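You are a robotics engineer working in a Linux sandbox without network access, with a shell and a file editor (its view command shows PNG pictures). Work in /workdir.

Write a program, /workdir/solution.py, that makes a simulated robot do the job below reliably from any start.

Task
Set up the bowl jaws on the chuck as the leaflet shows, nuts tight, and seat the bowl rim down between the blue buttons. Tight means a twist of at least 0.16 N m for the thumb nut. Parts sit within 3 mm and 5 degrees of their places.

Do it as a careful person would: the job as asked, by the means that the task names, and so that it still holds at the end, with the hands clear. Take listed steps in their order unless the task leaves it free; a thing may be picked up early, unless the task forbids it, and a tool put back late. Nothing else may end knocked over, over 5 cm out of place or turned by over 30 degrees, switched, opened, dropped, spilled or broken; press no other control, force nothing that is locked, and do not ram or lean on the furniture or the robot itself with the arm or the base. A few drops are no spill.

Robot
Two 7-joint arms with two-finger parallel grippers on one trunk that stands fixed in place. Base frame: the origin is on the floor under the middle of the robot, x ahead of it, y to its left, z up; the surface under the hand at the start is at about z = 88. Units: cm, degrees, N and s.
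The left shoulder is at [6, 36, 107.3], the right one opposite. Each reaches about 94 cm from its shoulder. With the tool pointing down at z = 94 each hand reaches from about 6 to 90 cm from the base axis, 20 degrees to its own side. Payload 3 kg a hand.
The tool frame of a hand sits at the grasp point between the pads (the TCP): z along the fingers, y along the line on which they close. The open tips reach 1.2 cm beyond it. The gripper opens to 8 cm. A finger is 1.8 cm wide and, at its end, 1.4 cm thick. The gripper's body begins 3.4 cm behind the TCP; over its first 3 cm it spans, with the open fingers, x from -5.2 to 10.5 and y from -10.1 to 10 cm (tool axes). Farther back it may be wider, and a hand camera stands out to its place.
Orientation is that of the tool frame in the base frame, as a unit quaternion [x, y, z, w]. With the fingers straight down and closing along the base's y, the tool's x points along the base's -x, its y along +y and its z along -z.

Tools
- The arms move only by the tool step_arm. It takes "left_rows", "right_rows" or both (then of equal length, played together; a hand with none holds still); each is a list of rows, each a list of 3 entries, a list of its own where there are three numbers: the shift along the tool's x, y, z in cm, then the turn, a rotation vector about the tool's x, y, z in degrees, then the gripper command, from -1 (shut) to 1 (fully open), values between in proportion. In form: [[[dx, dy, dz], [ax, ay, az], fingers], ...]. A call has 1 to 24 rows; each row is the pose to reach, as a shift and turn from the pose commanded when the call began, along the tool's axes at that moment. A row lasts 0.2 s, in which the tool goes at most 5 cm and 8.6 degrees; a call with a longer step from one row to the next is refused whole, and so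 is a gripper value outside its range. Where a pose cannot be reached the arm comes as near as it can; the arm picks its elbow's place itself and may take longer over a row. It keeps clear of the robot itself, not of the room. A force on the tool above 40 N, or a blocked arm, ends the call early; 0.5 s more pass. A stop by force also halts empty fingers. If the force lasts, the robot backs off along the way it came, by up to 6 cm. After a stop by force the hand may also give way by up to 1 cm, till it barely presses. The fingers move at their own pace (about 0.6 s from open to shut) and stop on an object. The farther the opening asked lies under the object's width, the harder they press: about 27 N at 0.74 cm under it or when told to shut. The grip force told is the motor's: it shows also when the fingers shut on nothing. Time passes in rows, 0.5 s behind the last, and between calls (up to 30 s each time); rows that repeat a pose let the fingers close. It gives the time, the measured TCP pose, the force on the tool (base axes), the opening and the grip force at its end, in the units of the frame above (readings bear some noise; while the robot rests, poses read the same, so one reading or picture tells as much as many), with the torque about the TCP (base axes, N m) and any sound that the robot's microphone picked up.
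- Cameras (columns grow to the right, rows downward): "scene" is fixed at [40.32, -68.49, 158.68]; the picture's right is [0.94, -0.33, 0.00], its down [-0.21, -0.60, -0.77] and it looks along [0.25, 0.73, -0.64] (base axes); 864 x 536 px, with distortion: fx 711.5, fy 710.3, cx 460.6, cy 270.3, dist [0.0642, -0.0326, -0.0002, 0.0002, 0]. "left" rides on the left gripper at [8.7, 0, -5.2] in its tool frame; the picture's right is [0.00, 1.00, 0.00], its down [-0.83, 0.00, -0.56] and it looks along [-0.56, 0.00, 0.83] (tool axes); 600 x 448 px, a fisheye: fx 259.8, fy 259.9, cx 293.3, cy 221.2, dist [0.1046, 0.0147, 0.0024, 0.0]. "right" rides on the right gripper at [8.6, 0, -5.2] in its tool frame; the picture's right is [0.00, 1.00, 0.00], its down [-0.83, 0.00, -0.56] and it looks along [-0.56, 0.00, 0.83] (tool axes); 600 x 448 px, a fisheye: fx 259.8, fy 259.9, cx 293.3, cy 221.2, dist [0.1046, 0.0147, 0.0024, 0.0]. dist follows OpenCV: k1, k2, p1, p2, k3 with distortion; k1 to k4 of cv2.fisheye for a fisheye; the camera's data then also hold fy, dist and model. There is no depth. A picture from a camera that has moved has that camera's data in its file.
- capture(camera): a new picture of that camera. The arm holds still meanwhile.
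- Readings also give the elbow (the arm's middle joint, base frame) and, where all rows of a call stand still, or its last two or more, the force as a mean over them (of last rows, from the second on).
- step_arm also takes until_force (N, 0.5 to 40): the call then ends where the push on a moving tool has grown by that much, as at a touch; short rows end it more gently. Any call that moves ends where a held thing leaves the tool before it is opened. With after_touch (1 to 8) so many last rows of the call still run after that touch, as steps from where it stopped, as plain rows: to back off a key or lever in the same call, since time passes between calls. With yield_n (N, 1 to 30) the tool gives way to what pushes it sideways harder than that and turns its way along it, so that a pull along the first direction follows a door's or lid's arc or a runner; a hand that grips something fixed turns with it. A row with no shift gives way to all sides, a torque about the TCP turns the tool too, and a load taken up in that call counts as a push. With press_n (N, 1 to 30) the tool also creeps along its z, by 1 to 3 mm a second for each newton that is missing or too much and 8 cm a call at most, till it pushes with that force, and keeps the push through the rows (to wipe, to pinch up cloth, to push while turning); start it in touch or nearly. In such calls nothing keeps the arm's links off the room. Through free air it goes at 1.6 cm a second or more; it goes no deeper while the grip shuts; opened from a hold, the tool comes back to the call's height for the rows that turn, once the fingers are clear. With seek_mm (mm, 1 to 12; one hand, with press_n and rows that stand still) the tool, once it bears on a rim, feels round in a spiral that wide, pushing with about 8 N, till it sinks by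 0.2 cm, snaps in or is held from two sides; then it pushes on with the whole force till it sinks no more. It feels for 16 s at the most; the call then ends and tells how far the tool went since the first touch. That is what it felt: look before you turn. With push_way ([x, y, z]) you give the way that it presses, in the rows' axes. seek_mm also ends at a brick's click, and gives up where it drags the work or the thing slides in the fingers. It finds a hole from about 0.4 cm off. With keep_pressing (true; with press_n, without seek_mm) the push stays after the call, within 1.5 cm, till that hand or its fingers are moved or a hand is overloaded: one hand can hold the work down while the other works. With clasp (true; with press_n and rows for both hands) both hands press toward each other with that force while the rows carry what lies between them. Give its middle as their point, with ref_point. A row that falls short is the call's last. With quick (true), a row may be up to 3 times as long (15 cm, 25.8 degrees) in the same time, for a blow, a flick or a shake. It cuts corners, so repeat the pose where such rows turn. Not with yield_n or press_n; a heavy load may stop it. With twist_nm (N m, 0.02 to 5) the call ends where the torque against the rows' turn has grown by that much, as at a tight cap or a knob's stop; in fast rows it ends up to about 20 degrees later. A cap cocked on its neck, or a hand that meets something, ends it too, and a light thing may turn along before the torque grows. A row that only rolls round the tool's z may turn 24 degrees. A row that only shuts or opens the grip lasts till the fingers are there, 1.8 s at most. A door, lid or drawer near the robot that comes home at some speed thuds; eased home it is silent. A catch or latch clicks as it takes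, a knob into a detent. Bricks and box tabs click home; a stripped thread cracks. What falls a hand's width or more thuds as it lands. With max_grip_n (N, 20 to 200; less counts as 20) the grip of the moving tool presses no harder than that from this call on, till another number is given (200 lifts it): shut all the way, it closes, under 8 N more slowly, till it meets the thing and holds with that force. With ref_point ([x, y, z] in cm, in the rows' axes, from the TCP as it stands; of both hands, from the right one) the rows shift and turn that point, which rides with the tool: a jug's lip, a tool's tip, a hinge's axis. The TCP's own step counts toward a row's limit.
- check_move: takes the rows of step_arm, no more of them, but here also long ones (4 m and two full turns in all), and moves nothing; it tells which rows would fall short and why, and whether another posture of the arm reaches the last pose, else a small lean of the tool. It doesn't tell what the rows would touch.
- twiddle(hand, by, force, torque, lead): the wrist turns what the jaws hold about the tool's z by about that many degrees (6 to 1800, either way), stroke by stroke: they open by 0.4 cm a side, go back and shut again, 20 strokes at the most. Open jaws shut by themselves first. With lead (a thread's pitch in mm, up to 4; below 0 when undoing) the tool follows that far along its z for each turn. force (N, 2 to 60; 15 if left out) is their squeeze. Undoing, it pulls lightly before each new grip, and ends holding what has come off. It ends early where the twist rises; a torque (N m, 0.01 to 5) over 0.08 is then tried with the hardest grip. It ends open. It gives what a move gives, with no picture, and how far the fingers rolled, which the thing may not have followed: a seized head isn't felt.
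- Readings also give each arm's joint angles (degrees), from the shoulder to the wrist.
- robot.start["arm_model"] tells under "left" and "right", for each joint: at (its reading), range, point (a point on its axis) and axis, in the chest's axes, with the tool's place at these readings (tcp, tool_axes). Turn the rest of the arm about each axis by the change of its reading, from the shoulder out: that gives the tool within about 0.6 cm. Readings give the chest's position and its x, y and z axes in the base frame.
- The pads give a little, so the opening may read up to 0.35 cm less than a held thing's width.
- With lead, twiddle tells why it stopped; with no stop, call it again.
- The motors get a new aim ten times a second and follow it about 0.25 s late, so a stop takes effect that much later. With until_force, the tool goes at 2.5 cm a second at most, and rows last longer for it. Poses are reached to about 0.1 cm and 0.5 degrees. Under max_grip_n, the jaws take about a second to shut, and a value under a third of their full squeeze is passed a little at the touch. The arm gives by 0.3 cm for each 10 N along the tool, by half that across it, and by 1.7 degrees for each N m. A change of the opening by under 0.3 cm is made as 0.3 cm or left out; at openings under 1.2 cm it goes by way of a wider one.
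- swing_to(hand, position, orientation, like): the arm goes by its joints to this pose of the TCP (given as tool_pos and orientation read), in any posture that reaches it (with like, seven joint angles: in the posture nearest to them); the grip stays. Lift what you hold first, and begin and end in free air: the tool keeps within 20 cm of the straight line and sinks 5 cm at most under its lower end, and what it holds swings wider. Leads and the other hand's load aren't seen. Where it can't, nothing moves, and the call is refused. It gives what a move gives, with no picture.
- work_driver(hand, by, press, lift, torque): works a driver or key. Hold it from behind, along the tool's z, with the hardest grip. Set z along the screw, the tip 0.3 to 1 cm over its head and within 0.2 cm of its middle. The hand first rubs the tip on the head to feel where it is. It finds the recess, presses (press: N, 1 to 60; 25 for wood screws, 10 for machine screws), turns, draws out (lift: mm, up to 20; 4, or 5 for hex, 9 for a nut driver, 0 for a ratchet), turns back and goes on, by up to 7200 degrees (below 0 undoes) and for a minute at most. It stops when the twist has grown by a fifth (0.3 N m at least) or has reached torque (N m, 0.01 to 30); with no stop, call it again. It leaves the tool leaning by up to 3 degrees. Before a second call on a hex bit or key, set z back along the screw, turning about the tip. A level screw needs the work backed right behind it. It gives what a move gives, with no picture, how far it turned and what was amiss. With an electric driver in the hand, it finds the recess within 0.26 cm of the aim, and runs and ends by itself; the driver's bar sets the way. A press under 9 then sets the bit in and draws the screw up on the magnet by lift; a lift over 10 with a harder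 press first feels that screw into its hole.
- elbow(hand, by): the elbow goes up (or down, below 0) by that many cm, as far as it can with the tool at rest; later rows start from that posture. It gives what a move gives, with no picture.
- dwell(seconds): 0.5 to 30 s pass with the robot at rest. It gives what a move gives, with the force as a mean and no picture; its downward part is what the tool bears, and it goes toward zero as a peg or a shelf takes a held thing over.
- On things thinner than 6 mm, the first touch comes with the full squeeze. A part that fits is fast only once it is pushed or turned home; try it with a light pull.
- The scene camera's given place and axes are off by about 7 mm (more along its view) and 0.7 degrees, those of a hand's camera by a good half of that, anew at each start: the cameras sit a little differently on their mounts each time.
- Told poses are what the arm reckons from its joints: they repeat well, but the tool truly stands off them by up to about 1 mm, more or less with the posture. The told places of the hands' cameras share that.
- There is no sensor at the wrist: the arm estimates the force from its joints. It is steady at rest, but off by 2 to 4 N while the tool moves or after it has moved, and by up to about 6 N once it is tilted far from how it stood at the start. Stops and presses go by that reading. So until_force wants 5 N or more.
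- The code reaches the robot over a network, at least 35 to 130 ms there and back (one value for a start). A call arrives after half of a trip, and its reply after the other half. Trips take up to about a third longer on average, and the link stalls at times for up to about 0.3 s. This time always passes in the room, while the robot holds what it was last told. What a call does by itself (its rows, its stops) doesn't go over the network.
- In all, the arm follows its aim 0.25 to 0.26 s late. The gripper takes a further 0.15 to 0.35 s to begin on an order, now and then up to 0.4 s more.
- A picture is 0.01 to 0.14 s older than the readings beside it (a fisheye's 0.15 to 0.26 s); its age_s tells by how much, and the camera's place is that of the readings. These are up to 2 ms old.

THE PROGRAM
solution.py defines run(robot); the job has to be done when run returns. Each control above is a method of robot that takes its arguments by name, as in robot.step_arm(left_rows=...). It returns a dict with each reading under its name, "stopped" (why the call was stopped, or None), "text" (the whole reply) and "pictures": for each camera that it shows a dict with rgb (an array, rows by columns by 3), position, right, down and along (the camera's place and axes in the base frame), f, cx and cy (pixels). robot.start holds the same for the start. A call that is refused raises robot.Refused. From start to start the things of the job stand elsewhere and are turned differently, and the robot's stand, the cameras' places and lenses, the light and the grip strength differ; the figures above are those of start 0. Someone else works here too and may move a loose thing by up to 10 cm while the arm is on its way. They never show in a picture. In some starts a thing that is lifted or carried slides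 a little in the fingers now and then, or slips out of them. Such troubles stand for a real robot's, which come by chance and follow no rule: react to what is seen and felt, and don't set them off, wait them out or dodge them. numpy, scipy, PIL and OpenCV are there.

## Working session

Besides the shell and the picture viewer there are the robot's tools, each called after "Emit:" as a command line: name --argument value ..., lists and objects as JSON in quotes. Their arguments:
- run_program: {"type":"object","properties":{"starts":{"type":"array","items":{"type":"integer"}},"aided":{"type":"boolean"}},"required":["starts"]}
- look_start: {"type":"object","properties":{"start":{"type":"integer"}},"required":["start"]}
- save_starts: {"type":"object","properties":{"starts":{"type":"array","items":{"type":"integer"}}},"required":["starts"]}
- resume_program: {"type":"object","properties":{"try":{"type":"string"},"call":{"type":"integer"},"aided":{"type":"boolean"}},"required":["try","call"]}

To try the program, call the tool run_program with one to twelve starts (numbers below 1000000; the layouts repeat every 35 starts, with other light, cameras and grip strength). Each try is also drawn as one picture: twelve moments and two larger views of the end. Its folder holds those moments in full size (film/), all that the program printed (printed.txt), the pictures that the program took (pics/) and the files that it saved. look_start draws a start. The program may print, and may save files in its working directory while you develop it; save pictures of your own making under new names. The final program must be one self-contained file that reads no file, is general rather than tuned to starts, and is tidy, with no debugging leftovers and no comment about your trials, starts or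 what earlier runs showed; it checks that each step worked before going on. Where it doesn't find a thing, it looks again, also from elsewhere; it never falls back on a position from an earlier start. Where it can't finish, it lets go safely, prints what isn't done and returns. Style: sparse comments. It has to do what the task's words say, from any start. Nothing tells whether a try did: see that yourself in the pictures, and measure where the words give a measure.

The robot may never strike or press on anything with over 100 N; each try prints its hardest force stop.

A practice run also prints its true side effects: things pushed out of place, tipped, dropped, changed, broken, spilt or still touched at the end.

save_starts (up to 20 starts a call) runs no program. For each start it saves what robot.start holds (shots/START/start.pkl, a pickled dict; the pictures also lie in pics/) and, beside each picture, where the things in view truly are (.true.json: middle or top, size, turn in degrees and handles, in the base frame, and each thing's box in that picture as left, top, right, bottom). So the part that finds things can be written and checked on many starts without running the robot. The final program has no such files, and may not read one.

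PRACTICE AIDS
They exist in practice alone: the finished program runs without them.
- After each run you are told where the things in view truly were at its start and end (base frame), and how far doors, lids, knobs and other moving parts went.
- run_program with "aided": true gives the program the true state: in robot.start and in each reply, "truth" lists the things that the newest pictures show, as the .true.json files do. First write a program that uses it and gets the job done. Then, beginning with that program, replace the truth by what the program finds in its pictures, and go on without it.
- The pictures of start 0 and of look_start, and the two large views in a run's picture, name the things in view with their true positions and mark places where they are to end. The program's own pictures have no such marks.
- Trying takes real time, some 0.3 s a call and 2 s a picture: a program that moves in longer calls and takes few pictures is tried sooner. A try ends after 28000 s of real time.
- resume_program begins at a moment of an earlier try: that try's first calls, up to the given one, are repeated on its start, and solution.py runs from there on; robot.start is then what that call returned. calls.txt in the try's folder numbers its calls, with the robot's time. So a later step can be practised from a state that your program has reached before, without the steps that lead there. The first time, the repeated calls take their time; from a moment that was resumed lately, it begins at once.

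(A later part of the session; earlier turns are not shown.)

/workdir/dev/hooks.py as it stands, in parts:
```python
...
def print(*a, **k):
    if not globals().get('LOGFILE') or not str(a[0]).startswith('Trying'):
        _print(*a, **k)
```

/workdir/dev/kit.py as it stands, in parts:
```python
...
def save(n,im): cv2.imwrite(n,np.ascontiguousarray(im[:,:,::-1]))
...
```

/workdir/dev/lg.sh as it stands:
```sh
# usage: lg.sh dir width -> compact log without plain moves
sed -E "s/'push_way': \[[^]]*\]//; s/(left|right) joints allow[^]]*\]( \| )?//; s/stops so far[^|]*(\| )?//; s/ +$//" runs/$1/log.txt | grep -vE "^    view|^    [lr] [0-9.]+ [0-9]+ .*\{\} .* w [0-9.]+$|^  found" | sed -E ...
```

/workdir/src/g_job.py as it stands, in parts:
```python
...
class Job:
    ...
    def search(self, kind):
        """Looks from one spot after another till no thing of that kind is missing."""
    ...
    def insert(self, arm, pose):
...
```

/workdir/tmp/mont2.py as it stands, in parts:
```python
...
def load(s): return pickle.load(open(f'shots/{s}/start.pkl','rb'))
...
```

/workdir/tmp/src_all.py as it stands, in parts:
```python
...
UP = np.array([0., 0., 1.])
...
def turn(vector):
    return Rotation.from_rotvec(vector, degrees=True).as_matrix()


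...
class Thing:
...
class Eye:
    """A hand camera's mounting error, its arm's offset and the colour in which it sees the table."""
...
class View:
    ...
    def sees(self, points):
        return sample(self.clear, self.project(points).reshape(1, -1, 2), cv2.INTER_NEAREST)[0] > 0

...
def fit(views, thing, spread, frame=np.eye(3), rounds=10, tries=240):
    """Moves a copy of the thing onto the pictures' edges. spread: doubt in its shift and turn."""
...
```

View /workdir/runs/026_start73/film.png

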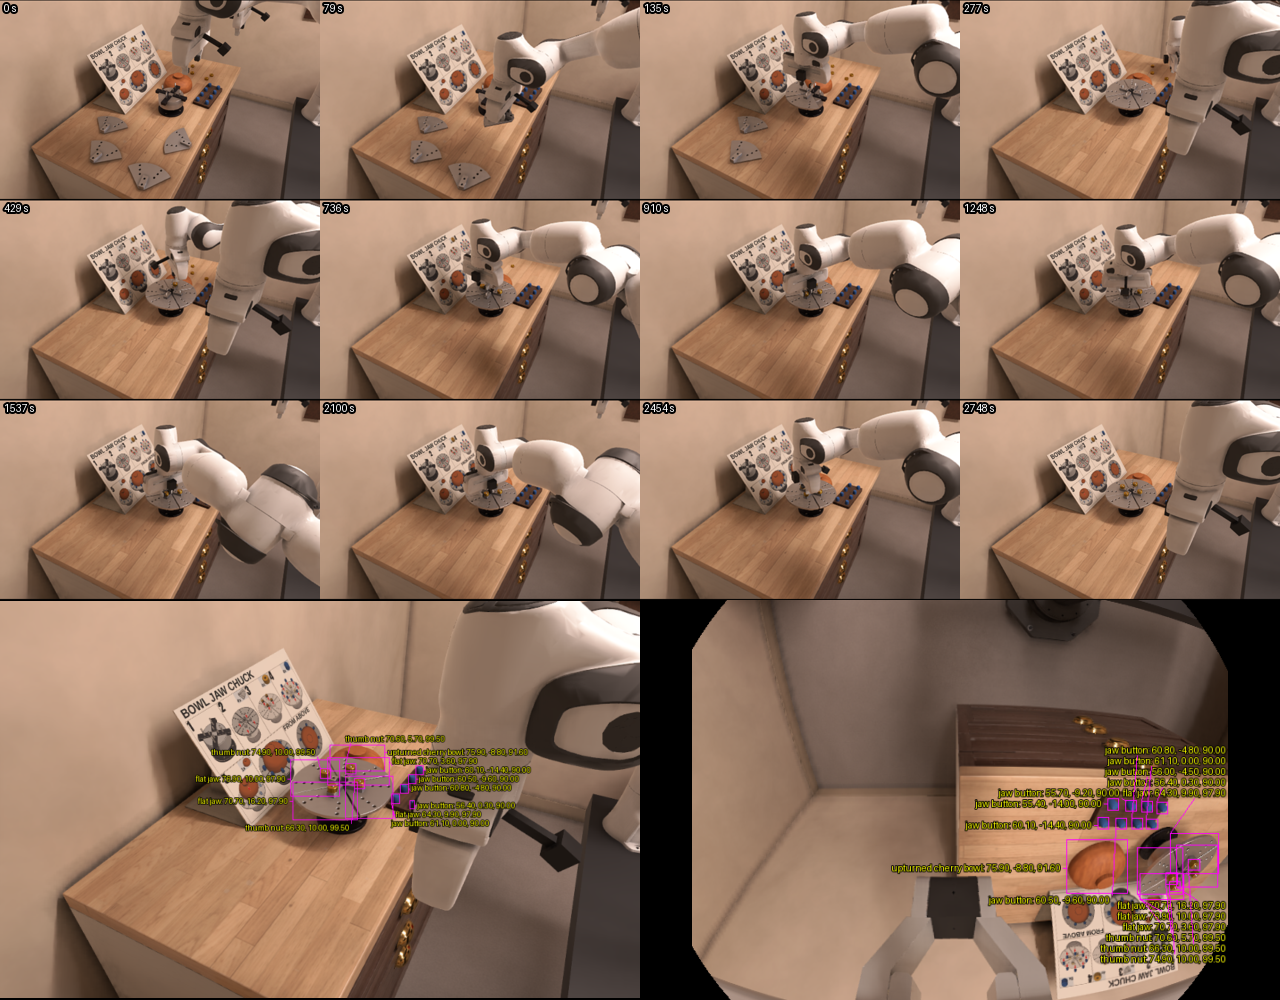

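```bash
cd /workdir && ls runs/026_start73/film; ls runs/026_start73 | head -20; python - <<'EOF'
from PIL import Image
import glob
a=Image.open('runs/026_start73/pics/455_left.png').crop((170,120,420,400)).resize((500,560),Image.LANCZOS)
f=sorted(glob.glob('runs/026_start73/film/*'))
b=Image.open([x for x in f if x.endswith('png')][11]); print(b.size,[x for x in f if x.endswith('png')][11])
b=b.crop((400,200,620,340)).resize((880,560),Image.LANCZOS)
o=Image.new('RGB',(1380,560)); o.paste(a,(0,0)); o.paste(b,(500,0)); o.save('tmp/z.png')
EOF
```

```text
00_0s.png
01_79s.png
02_135s.png
03_277s.png
04_429s.png
05_736s.png
06_910s.png
07_1248s.png
08_1537s.png
09_2100s.png
10_2454s.png
11_2748s.png
calls.txt
film
film.png
log.txt
pics
printed.txt
solution.py
v000.pkl
v001.pkl
v002.pkl
v003.pkl
v004.pkl
v005.pkl
v006.pkl
v007.pkl
v008.pkl
v009.pkl
v010.pkl
v011.pkl
v012.pkl
(640, 400) runs/026_start73/film/11_2748s.png
```

View /workdir/tmp/z.png

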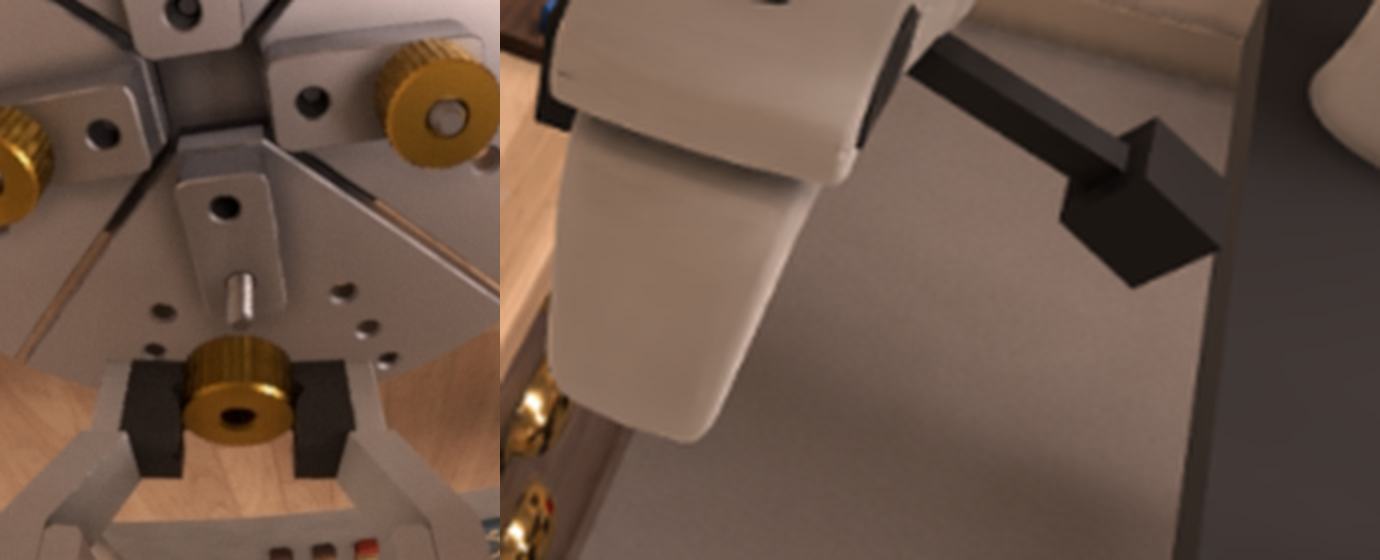

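```bash
cd /workdir && python - <<'EOF'
from PIL import Image
ims=[Image.open('runs/026_start73/film/%s.png'%n).crop((290,150,410,240)).resize((600,450),Image.LANCZOS) for n in ('11_2748s','06_910s')]
o=Image.new('RGB',(1200,450)); o.paste(ims[0],(0,0)); o.paste(ims[1],(600,0)); o.save('tmp/z.png')
EOF
sed -n "545,660p" runs/026_start73/log.txt | grep -E "twist_nm|free" | sed -E "s/(left|right) joints allow[^]]*\]( \| )?//; s/stops so far[^|]*(\| )?//; s/  +/ /g; s/ \[ 70.69 14.33//; s/J \[[^]]*\]//; s/-18.52 0.//" | cut -c1-200 | head -30; sed -n 455,462p runs/026_start73/calls.txt | cut -c1-120
```

```text
 l 898.5 15 100.79  190. ] {'twist_nm': 0.27} err [-0.03 -0.01 0.07] [ 0.1 -0.3 -0. ] F [0.2, 2.8, -1.9]  w 2.08 
 free 0.12
 l 909.5 15 100.71  190. ] {'twist_nm': 0.27} err [ 0.04 -0.01 0. ] [-0.1 0.1 0.3] F [3.2, 1.1, -0.2]  w 1.99 
 free 0.06
 l 920.4 15 100.63  190. ] {'twist_nm': 0.27} err [-0.05 -0.01 -0.01] [ 0.1 -0.1 -0.3] F [1.0, 2.2, -1.3]  w 2.11 
 free 0.02
 l 931.1 15 100.55  190. ] {'twist_nm': 0.27} err [-0.05 0.04 -0.01] [-0.3 -0.5 0.3] F [-2.3, 3.0, -1.6]  w 1.99 
 free 0.04
 l 942.4 15 100.47  190. ] {'twist_nm': 0.27} err [-0.01 -0.03 -0.02] [ 0.1 0.3 -0.1] F [-4.3, 4.2, -0.4]  w 2.11 
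 free 0.01
 l 953.5 15 100.4  190. ] {'twist_nm': 0.27} err [-0.07 0.01 0.01] [-0.3 -0.1 0.1] F [-5.7, 3.1, 0.1]  w 1.99 
 free 0.12
 l 965.5 15 100.4  190. ] {'twist_nm': 0.27} err [ 0.03 -0.02 -0.02] [ 0.1 -0.3 -0.9] F [-5.0, 1.8, 0.6]  w 2.11 
 free 0.01
 l 977.4 24 100.4  105. ] {'twist_nm': 0.22} err [-0.05 -0.23 0.02] [ 0. -0. -15.5] F [0.9, 2.4, -1.4]  w 2.11 stopped in row 18 (left hand): the torque grew by the amount asked; the commanded pose is
 free 0.12
 l 988.2 24 100.4  105. ] {'twist_nm': 0.22} err [-0. -0.01 0.03] [ 0.1 -0.1 -0.1] F [2.0, 1.5, 0.7]  w 2.11 
 free 0.04
 l 998.2 15 100.4  190. ] {'twist_nm': 0.27} err [-0. -0.03 0.09] [0.1 0.1 0.3] F [2.5, 1.8, -1.7]  w 1.99 
 free 0.03
 l 1006.1 24 100.4  105. ] {'twist_nm': 0.22} err [-0.11 -0.04 0.05] [ -0. -0.2 -48.2] F [4.1, 1.2, -1.4]  w 2.04 stopped in row 7 (left hand): the torque grew by the amount asked; the commanded pose 
 free 0.08
 l 1015.8 24 100.4  105. ] {'twist_nm': 0.22} err [-0.01 -0.04 0.08] [0.1 0.2 0.3] F [0.4, -1.0, 0.3]  w 2.1 
 free 0.11
 l 1026.2 15 100.4  190. ] {'twist_nm': 0.27} err [-0.03 0. 0.03] [-0.1 -0.1 -0.2] F [3.2, 1.9, -0.6]  w 1.99 
 free 0.0
 l 1037.9 24 100.4  105. ] {'twist_nm': 0.22} err [-0.03 -0.07 0. ] [ 0.3 -0.1 0. ] F [-3.0, 0.8, -1.6]  w 2.07 
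 free -0.01
 l 1048.0 15 100.4  190. ] {'twist_nm': 0.27} err [-0.08 0.01 0.04] [-0.1 -0.1 -0.1] F [0.8, 2.5, -1.6]  w 2.02 
 free 0.08
455 982.4 s step_arm
456 988.2 s step_arm
457 989.2 s step_arm
458 990.5 s step_arm
459 993.3 s step_arm
460 994.5 s step_arm
461 998.2 s step_arm
462 999.2 s step_arm
```

View /workdir/tmp/z.png

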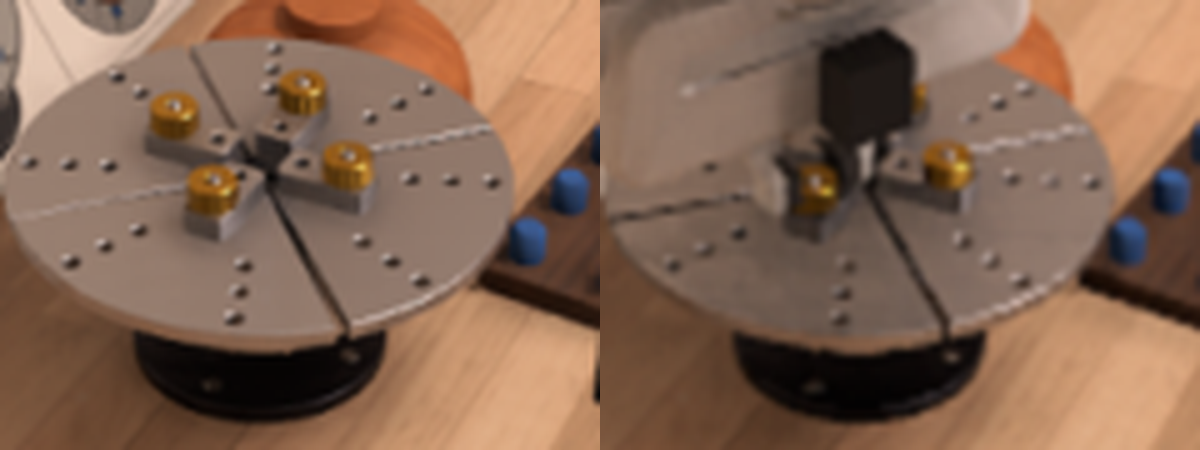

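```bash
cd /workdir && cat > dev/pairs.py <<'EOF'
import sys,re
for d in sys.argv[1:]:
    print(d); row=[]; 
    for l in open(f'/workdir/runs/{d}/log.txt'):
        w=l.split()
        if not w: continue
        if w[0]=='stroke': s=w
        elif w[0]=='free':
            if int(s[1])>=6 or s[2]!='290': row.append(f"{s[2]}{'S' if s[5]=='True' else ''}:{float(w[1])-float(s[3]):.2f}/{s[4]}")
        elif (w[0]=='sits' and w[1]=='nut' or w[0]=='MISHAP') and row:
            print('  ',' '.join(row[:22])); row=[]
EOF
python dev/pairs.py 026_start73 026_start90 026_start89 026_start75 | cut -c1-330
```

```text
026_start73
   229S:-0.02/1.99 205:0.09/2.02 290:0.01/2.11 248S:-0.12/1.99 159S:-0.19/1.99 159S:-0.12/1.99 158S:-0.05/1.99
   275S:-0.29/1.99 185S:-0.12/1.99 147S:-0.07/2.06 146S:-0.09/2.06
   288S:0.12/1.99 152S:0.24/1.99 152S:0.13/1.99 153S:0.13/1.99
   290:0.02/2.11 189S:0.00/2.11 205:-0.04/2.11 290:-0.01/1.99 157S:-0.01/2.04 205:0.02/2.1 290:-0.01/1.99 205:0.03/2.07 290:0.01/2.02 205:-0.01/1.99 290:-0.01/2.11 205:-0.01/1.99 290:-0.04/2.11 205:-0.01/1.99 290:-0.02/1.99 205:-0.01/1.99 290:0.09/1.99 180S:0.04/1.98
   205:0.00/2.06 205:0.09/1.99 151S:-0.03/2.02 205:-0.04/1.99 290:-0.01/2.11 205:-0.01/2.06 290:0.00/1.98 205:-0.01/2.06 290:-0.06/1.99 156S:-0.01/2.04 205:0.00/2.11 290:0.03/1.99 201S:-0.06/1.99 205:-0.04/2.08 290:-0.01/1.99 205:0.01/1.99 290:-0.08/2.11 205:-0.06/2.06 290:0.00/2.08 205:0.00/2.11 290:-0.01/1.99
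   154S:0.04/2.11 205:0.00/2.06 182S:0.00/2.11 205:0.00/2.08 290:-0.01/1.99 205:-0.07/2.07 290:0.03/1.99 205:-0.02/1.99 290:0.03/1.99 205:-0.06/1.99 290:0.04/1.98 205:-0.20/1.98
   205:0.09/2.07 200S:-0.02/2.06 205:0.02/2.11 205:0.08/1.99 290:0.00/2.11 205:0.00/2.07 290:0.04/1.99 205S:-0.01/2.08 192S:-0.08/2.11 205:0.00/2.11 159S:-0.01/1.99 205:-0.01/2.1 290:0.03/1.99 205:0.02/1.99 290:-0.02/2.11 205:0.00/1.99 290:0.00/2.11 205:-0.01/1.99 290:0.00/2.11 205:-0.04/2.11 290:0.00/1.99
   1S:-0.29/2.16 162S:-0.01/1.99 205:0.02/2.11 205:0.00/2.06 188S:0.03/1.99 205:0.01/1.99 290:0.03/2.11 205:0.04/2.08 290:0.00/2.08 205:-0.02/2.11 290:0.01/1.99 150S:0.00/1.99 197S:0.01/1.98 205:0.00/1.99 290:-0.02/2.11 205:0.04/2.08 290:-0.01/1.98 205:0.05/1.99 290:0.00/2.11 205:0.00/2.07 290:0.00/2.1 205:0.00/2.11
   205:-0.02/1.99 205:0.11/2.06 205:-0.02/2.11 290:0.00/1.99 205:0.04/1.99 290:0.01/2.11 205:-0.01/2.08 290:-0.06/2.08 205:0.04/2.11 290:-0.01/1.98 205:-0.02/1.99 290:0.02/2.11 205:-0.01/1.99 290:-0.03/2.11 205:-0.06/2.1 290:0.00/1.99 205:-0.02/1.99 290:-0.01/1.99 205:0.03/1.99 290:0.00/1.99 205:-0.04/1.99
   205:0.11/2.08 205:0.06/2.11 205:0.01/1.99 290:0.00/2.11 155S:0.00/2.06 205:-0.01/1.99 290:-0.01/2.11 205:-0.04/2.06 290:-0.02/2.11 205:-0.01/2.06 290:-0.04/2.08 205:0.01/2.11 290:0.01/1.99 205:-0.04/1.99 290:0.03/1.99 205:0.03/1.99 290:0.00/1.99 205:-0.06/1.99 290:0.02/1.99 205:-0.01/1.99 290:0.02/1.99
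026_start90
   20S:-0.06/1.99 205S:-0.01/1.99 159S:-0.02/2.11 205:-0.04/2.11 290:-0.04/2.03 290:-0.08/2.03 290:-0.10/2.03 290:-0.04/1.99 290:0.01/2.03 205:-0.06/1.99 213S:-0.06/1.95 205:0.02/2.11 200S:-0.02/1.99 158S:-0.01/1.99 156S:0.12/1.99 205:-0.27/1.99 27S:-0.21/2.03 157S:0.04/1.99 159S:-0.18/1.99 159S:-0.13/1.99
   201S:0.02/1.99 205:0.01/1.99 290:0.11/1.99 290:0.05/2.11 168S:-0.12/2.07 169S:0.10/1.99 169S:0.17/1.99
   95S:-0.02/2.11 205:0.13/2.11 113S:-0.09/2.11 205:-0.03/2.07 290:-0.02/1.99 290:0.00/1.99 290:0.03/1.99 290:0.02/1.99 165S:-0.04/1.99 205:-0.01/2.03 48S:-0.06/1.99 145S:-0.08/2.03 145S:-0.17/2.03 146S:-0.05/2.03
   290:-0.02/1.99 175S:0.09/1.99 152S:0.01/2.11 147S:-0.13/2.03
026_start89
   290:0.02/1.98 167S:-0.20/1.94 205:-0.11/2.09 22S:-0.13/1.98 159S:0.14/1.98 156S:0.35/1.98 147S:0.30/2.05
   139S:0.12/2.09 170S:0.03/2.05 205:0.00/1.98 290:-0.25/2.09 290:0.07/1.98 290:-0.02/2.09 24S:0.16/1.98 161S:0.08/1.98 160S:0.15/1.94 161S:0.01/1.98
   201S:0.04/1.98 198S:0.00/1.98 148S:-0.01/2.05 150S:0.01/2.09 205:-0.01/2.09 290:0.00/1.98 290:-0.07/2.09 290:-0.04/1.94 250S:0.21/1.98 163S:0.06/1.98 161S:0.22/1.98 161S:0.15/1.94
   53S:-0.02/1.98 205:0.07/1.98 290:0.00/2.09 290:-0.04/1.98 142S:0.08/1.94 146S:0.10/1.98 146S:0.10/1.94 146S:0.13/1.94
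026_start75
   253S:0.22/2.0 147S:0.06/2.1 164S:0.20/1.97 164S:0.02/1.97
   232S:0.12/1.97 156S:-0.10/1.97 152S:0.22/1.97 151S:0.15/1.97
   265S:0.09/2.04 145S:-0.11/2.02 146S:-0.11/2.02 145S:-0.01/2.02
   290:0.06/1.97 205:0.01/1.97 51S:-0.10/1.97 154S:-0.05/1.97 161S:0.19/1.97 162S:0.23/1.97
```

```bash
cd /workdir && grep -il "crack" runs/02*/log.txt; cat > dev/tot.py <<'EOF'
import sys,re,glob
for d in sorted(sum([glob.glob(f'/workdir/runs/{a}*') for a in sys.argv[1:]],[])):
    out=[]; st=[]; tr=False; dep=None
    for l in open(d+'/log.txt'):
        w=l.split()
        if not w: continue
        if w[0]=='depth': dep=w[1]
        if 'twist_nm' in l and w[0] in 'lr': tr="0.22" in l.split('twist_nm')[1][:9]
        if w[0]=='stroke': st.append(int(w[2])-145*tr)
        elif (w[:2]==['sits','nut'] or w[0]=='MISHAP') and st:
            out.append(f'{sum(st[:-3])}+{sum(st[-3:])}'); st=[]
    print(d.split('/')[-1],' '.join(out[:4]))
EOF
python dev/tot.py 023 024 025 026
```

```text
023_start36 1450+707 1778+623 0+417 1789+576
023_start41 1835+661 1775+746 1450+728 1740+678
023_start58 1450+692 1450+703 1450+710 1450+698
024_start43 1740+283 1002+99 870+51 1740+280
024_start44 
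024_start48 1735+290 1740+302 1740+294 1740+280
024_start50 1705+302 1740+354 1740+340
024_start56 1740+271 1740+243 1740+303 1740+290
024_start66 1740+225 2090+210 2849+348 2440+193
025_start44 1983+41 1986+47 1992+56 2005+38
025_start50 2240+14 2081+53 2389+38 2179+8
025_start53 2305+81 1986+46 2217+39 2380+50
025_start62 1971+1 1967+17 2017+2 2212+49
026_start73 1987+41 2015+43 2028+22 4186+385
026_start74 
026_start75 1993+40 1972+24 2005+1 2141+42
026_start77 1966+11 2020+5 2009+0 1998+31
026_start82 2000+2 2030+41 2030+29 2025+15
026_start84 2030+29 2008+37 2016+26 2029+29
026_start86 1991+46 1995+54 1993+50 1982+46
026_start87 2029+25 2016+-1 2000+30 1982+30
026_start89 2134+27 1988+47 2022+50 1995+3
026_start90 2828+40 2001+71 2196+1 2030+39
```

```bash
cd /workdir && cat > tmp/y.py <<'EOF'
import sys,re,glob,numpy as np,collections
for d in sorted(sum([glob.glob(f'/workdir/runs/{a}*') for a in sys.argv[1:]],[])):
    acc=collections.defaultdict(list); first=False; miss=collections.Counter(); cal=[]
    for l in open(d+'/log.txt'):
        w=l.split()
        if not w: continue
        if w[0]=='calibration': cal.append(w[2])
        if w[0]=='FETCH': kind=w[1]; side=re.search(r's=[\d.]+ (-?1)',l)[1]; first=True
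        elif w[:2]==['in','hand'] and first:
            v=[float(x) for x in re.search(r'\[(.*)\]',l)[1].split()]; acc[side,kind[0:2]].append(v); first=False
        elif w[0]=='depth' and float(w[1])>.25: miss[side,kind[:2]]+=1
    print(d.split('/')[-1],cal,' '.join(f"{k[1]}{k[0]}:{np.median(v,0)[0]:.2f},{np.median(v,0)[1]:.2f}"+'!'*miss[k] for k,v in sorted(acc.items()) if k[1]!='bo'))
EOF
python tmp/y.py 025 026; sed -n '/^def calibrate/,/^def [a-z]*(.*/p' src/b_vision.py src/c_find.py | head -50; sed -n '/^def fit/,/^def [a-z_]*(.*/p' src/b_vision.py
```

```text
025_start44 ['743', '1388'] bu-1:-0.04,0.11 nu-1:-0.05,0.06 bu1:-0.01,-0.04 ja1:0.00,-0.01 nu1:-0.02,0.10
025_start50 ['278', '258'] nu-1:-0.10,0.00 bu1:-0.06,0.01! ja1:0.00,0.00! nu1:-0.01,-0.08
025_start53 ['1221', '316'] nu-1:-0.04,0.03 bu1:-0.01,-0.06 ja1:0.01,-0.03 nu1:-0.01,0.06
025_start62 ['1092', '1282'] nu-1:-0.07,0.00 bu1:-0.04,-0.07! ja1:-0.01,0.04 nu1:0.00,-0.09
026_start73 ['610', '1128'] nu-1:0.01,0.04 ja1:-0.01,-0.02 nu1:-0.02,-0.11
026_start74 ['988', '921'] ja1:0.00,0.02
026_start75 ['784', '1405'] bu-1:-0.19,0.03! nu-1:-0.03,-0.01 bu1:-0.03,0.06!!!! ja1:-0.01,0.03!
026_start77 ['749', '1165'] bu-1:-0.04,0.04 nu-1:-0.01,0.00 bu1:-0.04,0.12! ja1:-0.01,0.03! nu1:-0.02,0.01
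026_start82 ['802', '716'] bu-1:-0.02,-0.04 nu-1:-0.02,-0.04 bu1:-0.06,-0.04! ja1:0.00,-0.01 nu1:-0.01,0.06
026_start84 ['652', '768'] bu-1:-0.01,0.01 nu-1:-0.01,0.07 bu1:-0.06,-0.05!! ja1:0.00,0.00
026_start86 ['272', '393'] bu-1:-0.03,-0.05 nu-1:-0.01,-0.02 bu1:-0.03,0.01 ja1:-0.01,-0.02
026_start87 ['744', '1687'] bu-1:0.00,0.01 nu-1:0.00,0.02 bu1:-0.03,0.04 ja1:-0.02,0.00 nu1:-0.02,0.01
026_start89 ['477', '1678'] bu-1:-0.03,0.01 nu-1:0.00,0.04 bu1:-0.04,0.03 ja1:0.01,0.02 nu1:-0.01,-0.02
026_start90 ['323', '351'] bu-1:-0.03,0.02 nu-1:-0.03,0.07 bu1:-0.01,-0.09! ja1:0.00,-0.01! nu1:0.02,0.03
def calibrate(views):
    """Finds the mounting error under which all views agree on the table's grain."""
    features, pairs = [grain(v) for v in views], []
    for (i, a), (j, b) in itertools.combinations(enumerate(features), 2):
        if a and b:
            near = cv2.compare(norm(a[0][:, None, :2].astype(np.float32) - b[0][:, :2].astype(np.float32), axis=2),
                               1.6, cv2.CMP_LT)
            found = [m for m in cv2.BFMatcher().knnMatch(a[2], b[2], k=2, mask=near) if len(m) == 2]
            good = [(m.queryIdx, m.trainIdx) for m, n in found if m.distance < min(.65 * n.distance, 260)]
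            if len(good) >= 8:
                pairs.append((views[i], a[1][[g[0] for g in good]], views[j], b[1][[g[1] for g in good]]))

    def misfit(mount):
        for view in views:
            view.aim(mount, view.eye.offset)
        parts = [mount / [.3, .3, .3, .4, .4, .4] * .3]
        for a, at_a, b, at_b in pairs:
            middle = (a.on_level(at_a, TABLE) + b.on_level(at_b, TABLE)) / 2
            parts += [(a.project(middle) - at_a).ravel(), (b.project(middle) - at_b).ravel()]
        return np.concatenate(parts)

    mount = np.zeros(6)
    for scale in (2., .4):
        mount = least_squares(misfit, mount, bounds=(-2, 2), loss='cauchy', f_scale=scale).x
    views[0].eye.mount = mount
    return int((abs(misfit(mount)[6:]) < .5).sum() // 4)


def match_shape(views, kind, polygons, z, angles, low, high, border=1.4, step=.35):
    """Places of a flat shape of the kind's colour on other ground, best first, as (score, x, y, yaw)."""
    grid, half = level_grid(np.array(low) - 25, np.array(high) + 25, z, step), int(24 / step)
    total, weight = 0, 1e-6
    for view in views:
        mask, clear = view.plan(1 - view.mask('wood') if kind == 'leaflet' else view.mask(kind), grid)
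        near = clear * (view.p[2] - z) / norm(grid - view.p, axis=2) ** 3
        total, weight = total + mask * near, weight + near
    image, scores = np.float32(total / weight), []
    for angle in angles:
        shape = np.zeros((2 * half + 1,) * 2, np.float32)
        for polygon in polygons:
            corners = np.array(polygon) @ turn(UP * angle)[:2, :2].T / step + half
            cv2.fillPoly(shape, [np.int32(corners[:, ::-1] * 16)], 1., shift=4)
        around = cv2.dilate(shape, cv2.getStructuringElement(cv2.MORPH_ELLIPSE, (2 * int(border / step) + 1,) * 2))
        around -= shape
        if kind == 'leaflet':
            around[half + np.int32(np.arange(-half, half + 1) * -np.tan(np.radians(angle)) + 2 / step)
                   < np.arange(2 * half + 1)[:, None]] = 0
        scores.append(cv2.matchTemplate(image, shape / shape.sum() - around / around.sum(), cv2.TM_CCORR))
    best, which = np.max(scores, 0), np.argmax(scores, 0)
    peaks = np.argwhere(best == cv2.dilate(best, np.ones((2 * int(3 / step) + 1,) * 2)))
def fit(views, thing, spread, frame=np.eye(3), rounds=10, tries=240):
    """Moves a copy of the thing onto the pictures' edges. spread: doubt in its shift and turn."""
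    spread = np.array(spread, float)
    x, sigma = np.zeros(6), spread.copy()
    for k in range(rounds + 1):
        now = thing.nudged(frame @ x[:3], frame @ x[3:])
        steps = sigma * rng.standard_normal((tries if k < rounds else 1, 6))
        steps[0] = 0
        total, count = np.zeros(len(steps)), 0
        for view in views:
            points, normals, outline = visible_edges(view, now)
            if len(points) < 15:
                continue
            pixels, arm = view.project(points), np.radians(points - now.middle)
            moves = np.array([np.broadcast_to(a, arm.shape) for a in frame.T] + [np.cross(a, arm) for a in frame.T])
            slope = (view.project(points + .01 * moves) - pixels) / .01
            gap = np.clip(.6 * np.sqrt(((slope * sigma[:, None, None]) ** 2).sum(0).mean()), 1.2, 4)
            gap = gap if k < rounds else 1.5
            total += view.contrast(thing.kind, pixels + np.tensordot(steps, slope, 1), normals * gap, outline).sum(1)
            count += len(points)
        total /= max(count, 1)
        if k == rounds or not count:
            now.score = total[0]
            return now
        total -= .004 * (((x + steps) / np.maximum(spread, 1e-9)) ** 2).sum(1)
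        best = steps[np.argsort(-total)[:tries // 12]]
        x, sigma = x + best.mean(0), .25 * sigma + .85 * best.std(0)
```

```bash
cd /workdir && cat dev/why.py | head -40; sed -n 120,132p runs/026_start74/log.txt | cut -c1-110; cat dev/hooks.py | head -50
```

```text
import sys; sys.path.insert(0,'/workdir/dev')
from kit import *
from layouts import *
from collections import Counter
def why(B,t,side,pose,op):
    fine,w=reachable(side,pose,.375)
    if not fine[0]: return 'reach'
    out=[]
    if w[0,2]<TABLE+8: out.append('wristlow')
    R=axes(pose)
    for o in B.things():
        if o is t: continue
        if norm(o.cloud-w[0],axis=1).min()<8: out.append('wrist:'+o.kind)
        P=(o.cloud-pose[:3])@R; P[:,1]=abs(P[:,1])
        for i,(a,b) in enumerate(hand_boxes(op)):
            m=[.08,.15,.25][min(i,2)]
            if ((P>np.array(a)-m)&(P<np.array(b)+m)).all(1).any(): out.append(f'{i}:{o.kind}')
    for i,(a,b) in enumerate(hand_boxes(op)):
        m=[.08,.15,.25][min(i,2)]
        if pose[2]+lowest(R,np.array([a])-m,np.array([b])+m)<TABLE: out.append(f'{i}:table')
    return ','.join(sorted(set(out)))
def report(B,kind,n=14):
  for t in B.loose:
    if t.kind!=kind: continue
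    print(show(t),'chuck',B.chuck.p[:2],'leaf',B.leaflet.p[:2].round(),'others',[(o.kind[:2],o.p[:2].round().tolist()) for o in B.loose if o is not t and norm(o.p-t.p)<16]); P=Planner(B,.25,t); L=[]
    for side,pose,width in P.options(t):
        r=why(B,t,side,pose,opening_for(width)) or ('OK' if P.grip(t,side,pose,width) else 'noway')
        L.append((r.count(',')+(r not in('OK','noway')),f"{'LR'[side<0]}{pose[3]:.0f}/{pose[4]:.0f}={r}"))
    print('  ',len(L),' '.join(x for _,x in sorted(L,key=lambda x:x[0])[:n]))
if __name__=='__main__':
  for a in sys.argv[1:]:
    B,kind=pickle.load(open(f'/workdir/tmp/fail{a}.pkl','rb')); print(a); report(B,kind)
def bench_of(d):
    D=pickle.load(open(f'/workdir/runs/{d}/bench.pkl','rb'))
    def T(v):
        t=Thing(v['kind'],v['p'],v['R']); vars(t).update(v); return t
    B=Bench(T(D['chuck']),T(D['leaflet'])); B.rack=D['rack'] and T(D['rack']); B.loose=[T(v) for v in D['loose']]; B.fitted=[T(v) for v in D['fitted']]; B.tried=D['tried']; B.ground=D['ground']; return B
  sits jaw p=[70.69  5.11 96.84] yaw=-89.9 lean=0.2 s=0.46 [ 0.09  0.01 -0.05]
FETCH jaw p=[88.74 47.38 88.  ] yaw=-100.6 lean=0.0 s=0.43 1 [  87.9   43.2   90.5 -100.6   34.     0. ] to [6
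    l 185.2 6 [ 70.62   0.81 104.69 -89.76  -0.16   0.  ] {} err [-0.07 -0.02 -0.03] [-0.3  0.2  0.1] F [-0.1,
    l 189.0 16 [  84.96   42.89  104.95 -100.62   34.      0.  ] {} err [-0.04  0.03  0.04] [-0.3 -0.3 -0.3] F
    l 192.4 14 [  87.95   43.15   92.75 -100.62   34.      0.  ] {} err [ 0.01 -0.04  0.04] [-0.3  0.   0.1] F
    view 23 left
  before grip jaw p=[88.74 47.38 88.  ] yaw=-100.6 lean=0.0 s=0.00 [0. 0. 0.]
MISHAP a jaw is not where it was
    l 196.6 16 [  84.96   42.89  104.95 -100.62   34.      0.  ] {} err [ 0.   -0.01 -0.05] [-0.   0.1 -0.1] F
    view 24 left
  found jaw p=[88.84 47.49 88.  ] yaw=-100.1 lean=0.0 s=0.53
FETCH jaw p=[88.84 47.49 88.  ] yaw=-100.1 lean=0.0 s=0.53 1 [  88.1   43.3   90.5 -100.1   45.     0. ] to [6
    l 199.0 6 [  85.09   42.99  104.93 -100.12   45.      0.  ] {} err [0.04 0.02 0.05] [ 0.2 -0.2  0.1] F [-0


import pickle as _pickle, time as _time
np.set_printoptions(suppress=True, linewidth=200)
_LINES = []
_VIEWS = []
def LOG(*a):
    line = ' '.join(str(x) for x in a)
    _LINES.append(line)
    if globals().get('LOGFILE'):
        open(LOGFILE, 'a').write(line + '\n')
    elif globals().get('VERBOSE'):
        print(line)
def NOTES(r):
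    return ' | '.join(l for l in r['text'].split('\n') if l.strip() and not l.startswith(('time', 'left_', 'right_', 'chest', 'pictures', 'left joints', 'right joints', 'stops so far')))[:260]
def SHOW(t):
    return f'{t.kind} p={t.p.round(2)} yaw={t.yaw:.1f} lean={t.lean:.1f} s={t.score:.2f}'
def KEEP(arm, picture):
    if globals().get('LOGFILE'):
        p, R = arm.tool
        n = len(_VIEWS); _VIEWS.append(0)
        _pickle.dump(dict(name=arm.name, picture=picture, tool=(p - arm.eye.offset, R), width=arm.read('width'), eye=vars(arm.eye)), open(f'v{n:03d}.pkl', 'wb'))
        LOG('    view', n, arm.name)
def DUMP(bench):
    if globals().get('LOGFILE'):
        _pickle.dump({k: ([dict(vars(t), views=[]) for t in v] if k in ('loose', 'fitted') else dict(vars(v), views=[]) if isinstance(v, Thing) else v) for k, v in vars(bench).items()}, open('bench.pkl', 'wb'))
_print = print
def print(*a, **k):
    if not globals().get('LOGFILE') or not str(a[0]).startswith('Trying'):
        _print(*a, **k)
```

```bash
cd /workdir && grep -n "^def " dev/kit.py; cat > tmp/t.py <<'EOF'
import sys; sys.path.insert(0,'dev')
from kit import *
import pickle
def lv(d,n):
    D=pickle.load(open(f'runs/{d}/v{n:03d}.pkl','rb')); e=Eye(); vars(e).update(D['eye']); return View(D['picture'],e,D['tool'],D['width'])
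for n in (23,25,27):
    v=lv('026_start74',n); t=Thing('jaw',(88.74,47.38,88),turn(UP*-100.6))
    s=fit([v],t,(.3,.3,0,0,0,2.4)); print(v.sees(t.cloud).mean(), s.p,s.yaw,s.score)
from PIL import Image
Image.fromarray(pickle.load(open('runs/026_start74/v023.pkl','rb'))['picture']['rgb']).save('tmp/z.png')
EOF
python tmp/t.py
```

```text
4:def source():
8:def loadview(path,eye,width=8.):
11:def mkview(p,eye,width=8.):
14:def save(n,im): cv2.imwrite(n,np.ascontiguousarray(im[:,:,::-1]))
15:def tile(ims,cols):
20:def overlay(v,things,size=400,pad=12,text='',img=None):
30:def show(t): return f'{t.kind} p={t.p.round(2)} yaw={t.yaw:.1f} lean={t.lean:.1f} s={t.score:.2f}'
31:def start(s): return pickle.load(open(f'/workdir/shots/{s}/start.pkl','rb'))
32:def woodof(v):
35:def calibrated(st,run='017'):
44:def coord(f,x,steps,names,its=5):
50:def escore(views,t,gap=1.2):
0.4872448979591837 [88.87459518 47.50837184 88.        ] -100.0561990209843 0.5004568099975586
0.39413265306122447 [88.91812928 47.54159613 88.        ] -100.58698133329067 0.5245844818824945
0.4502551020408163 [88.89802747 47.53776791 88.        ] -100.07840142980395 0.4916589985723081
```

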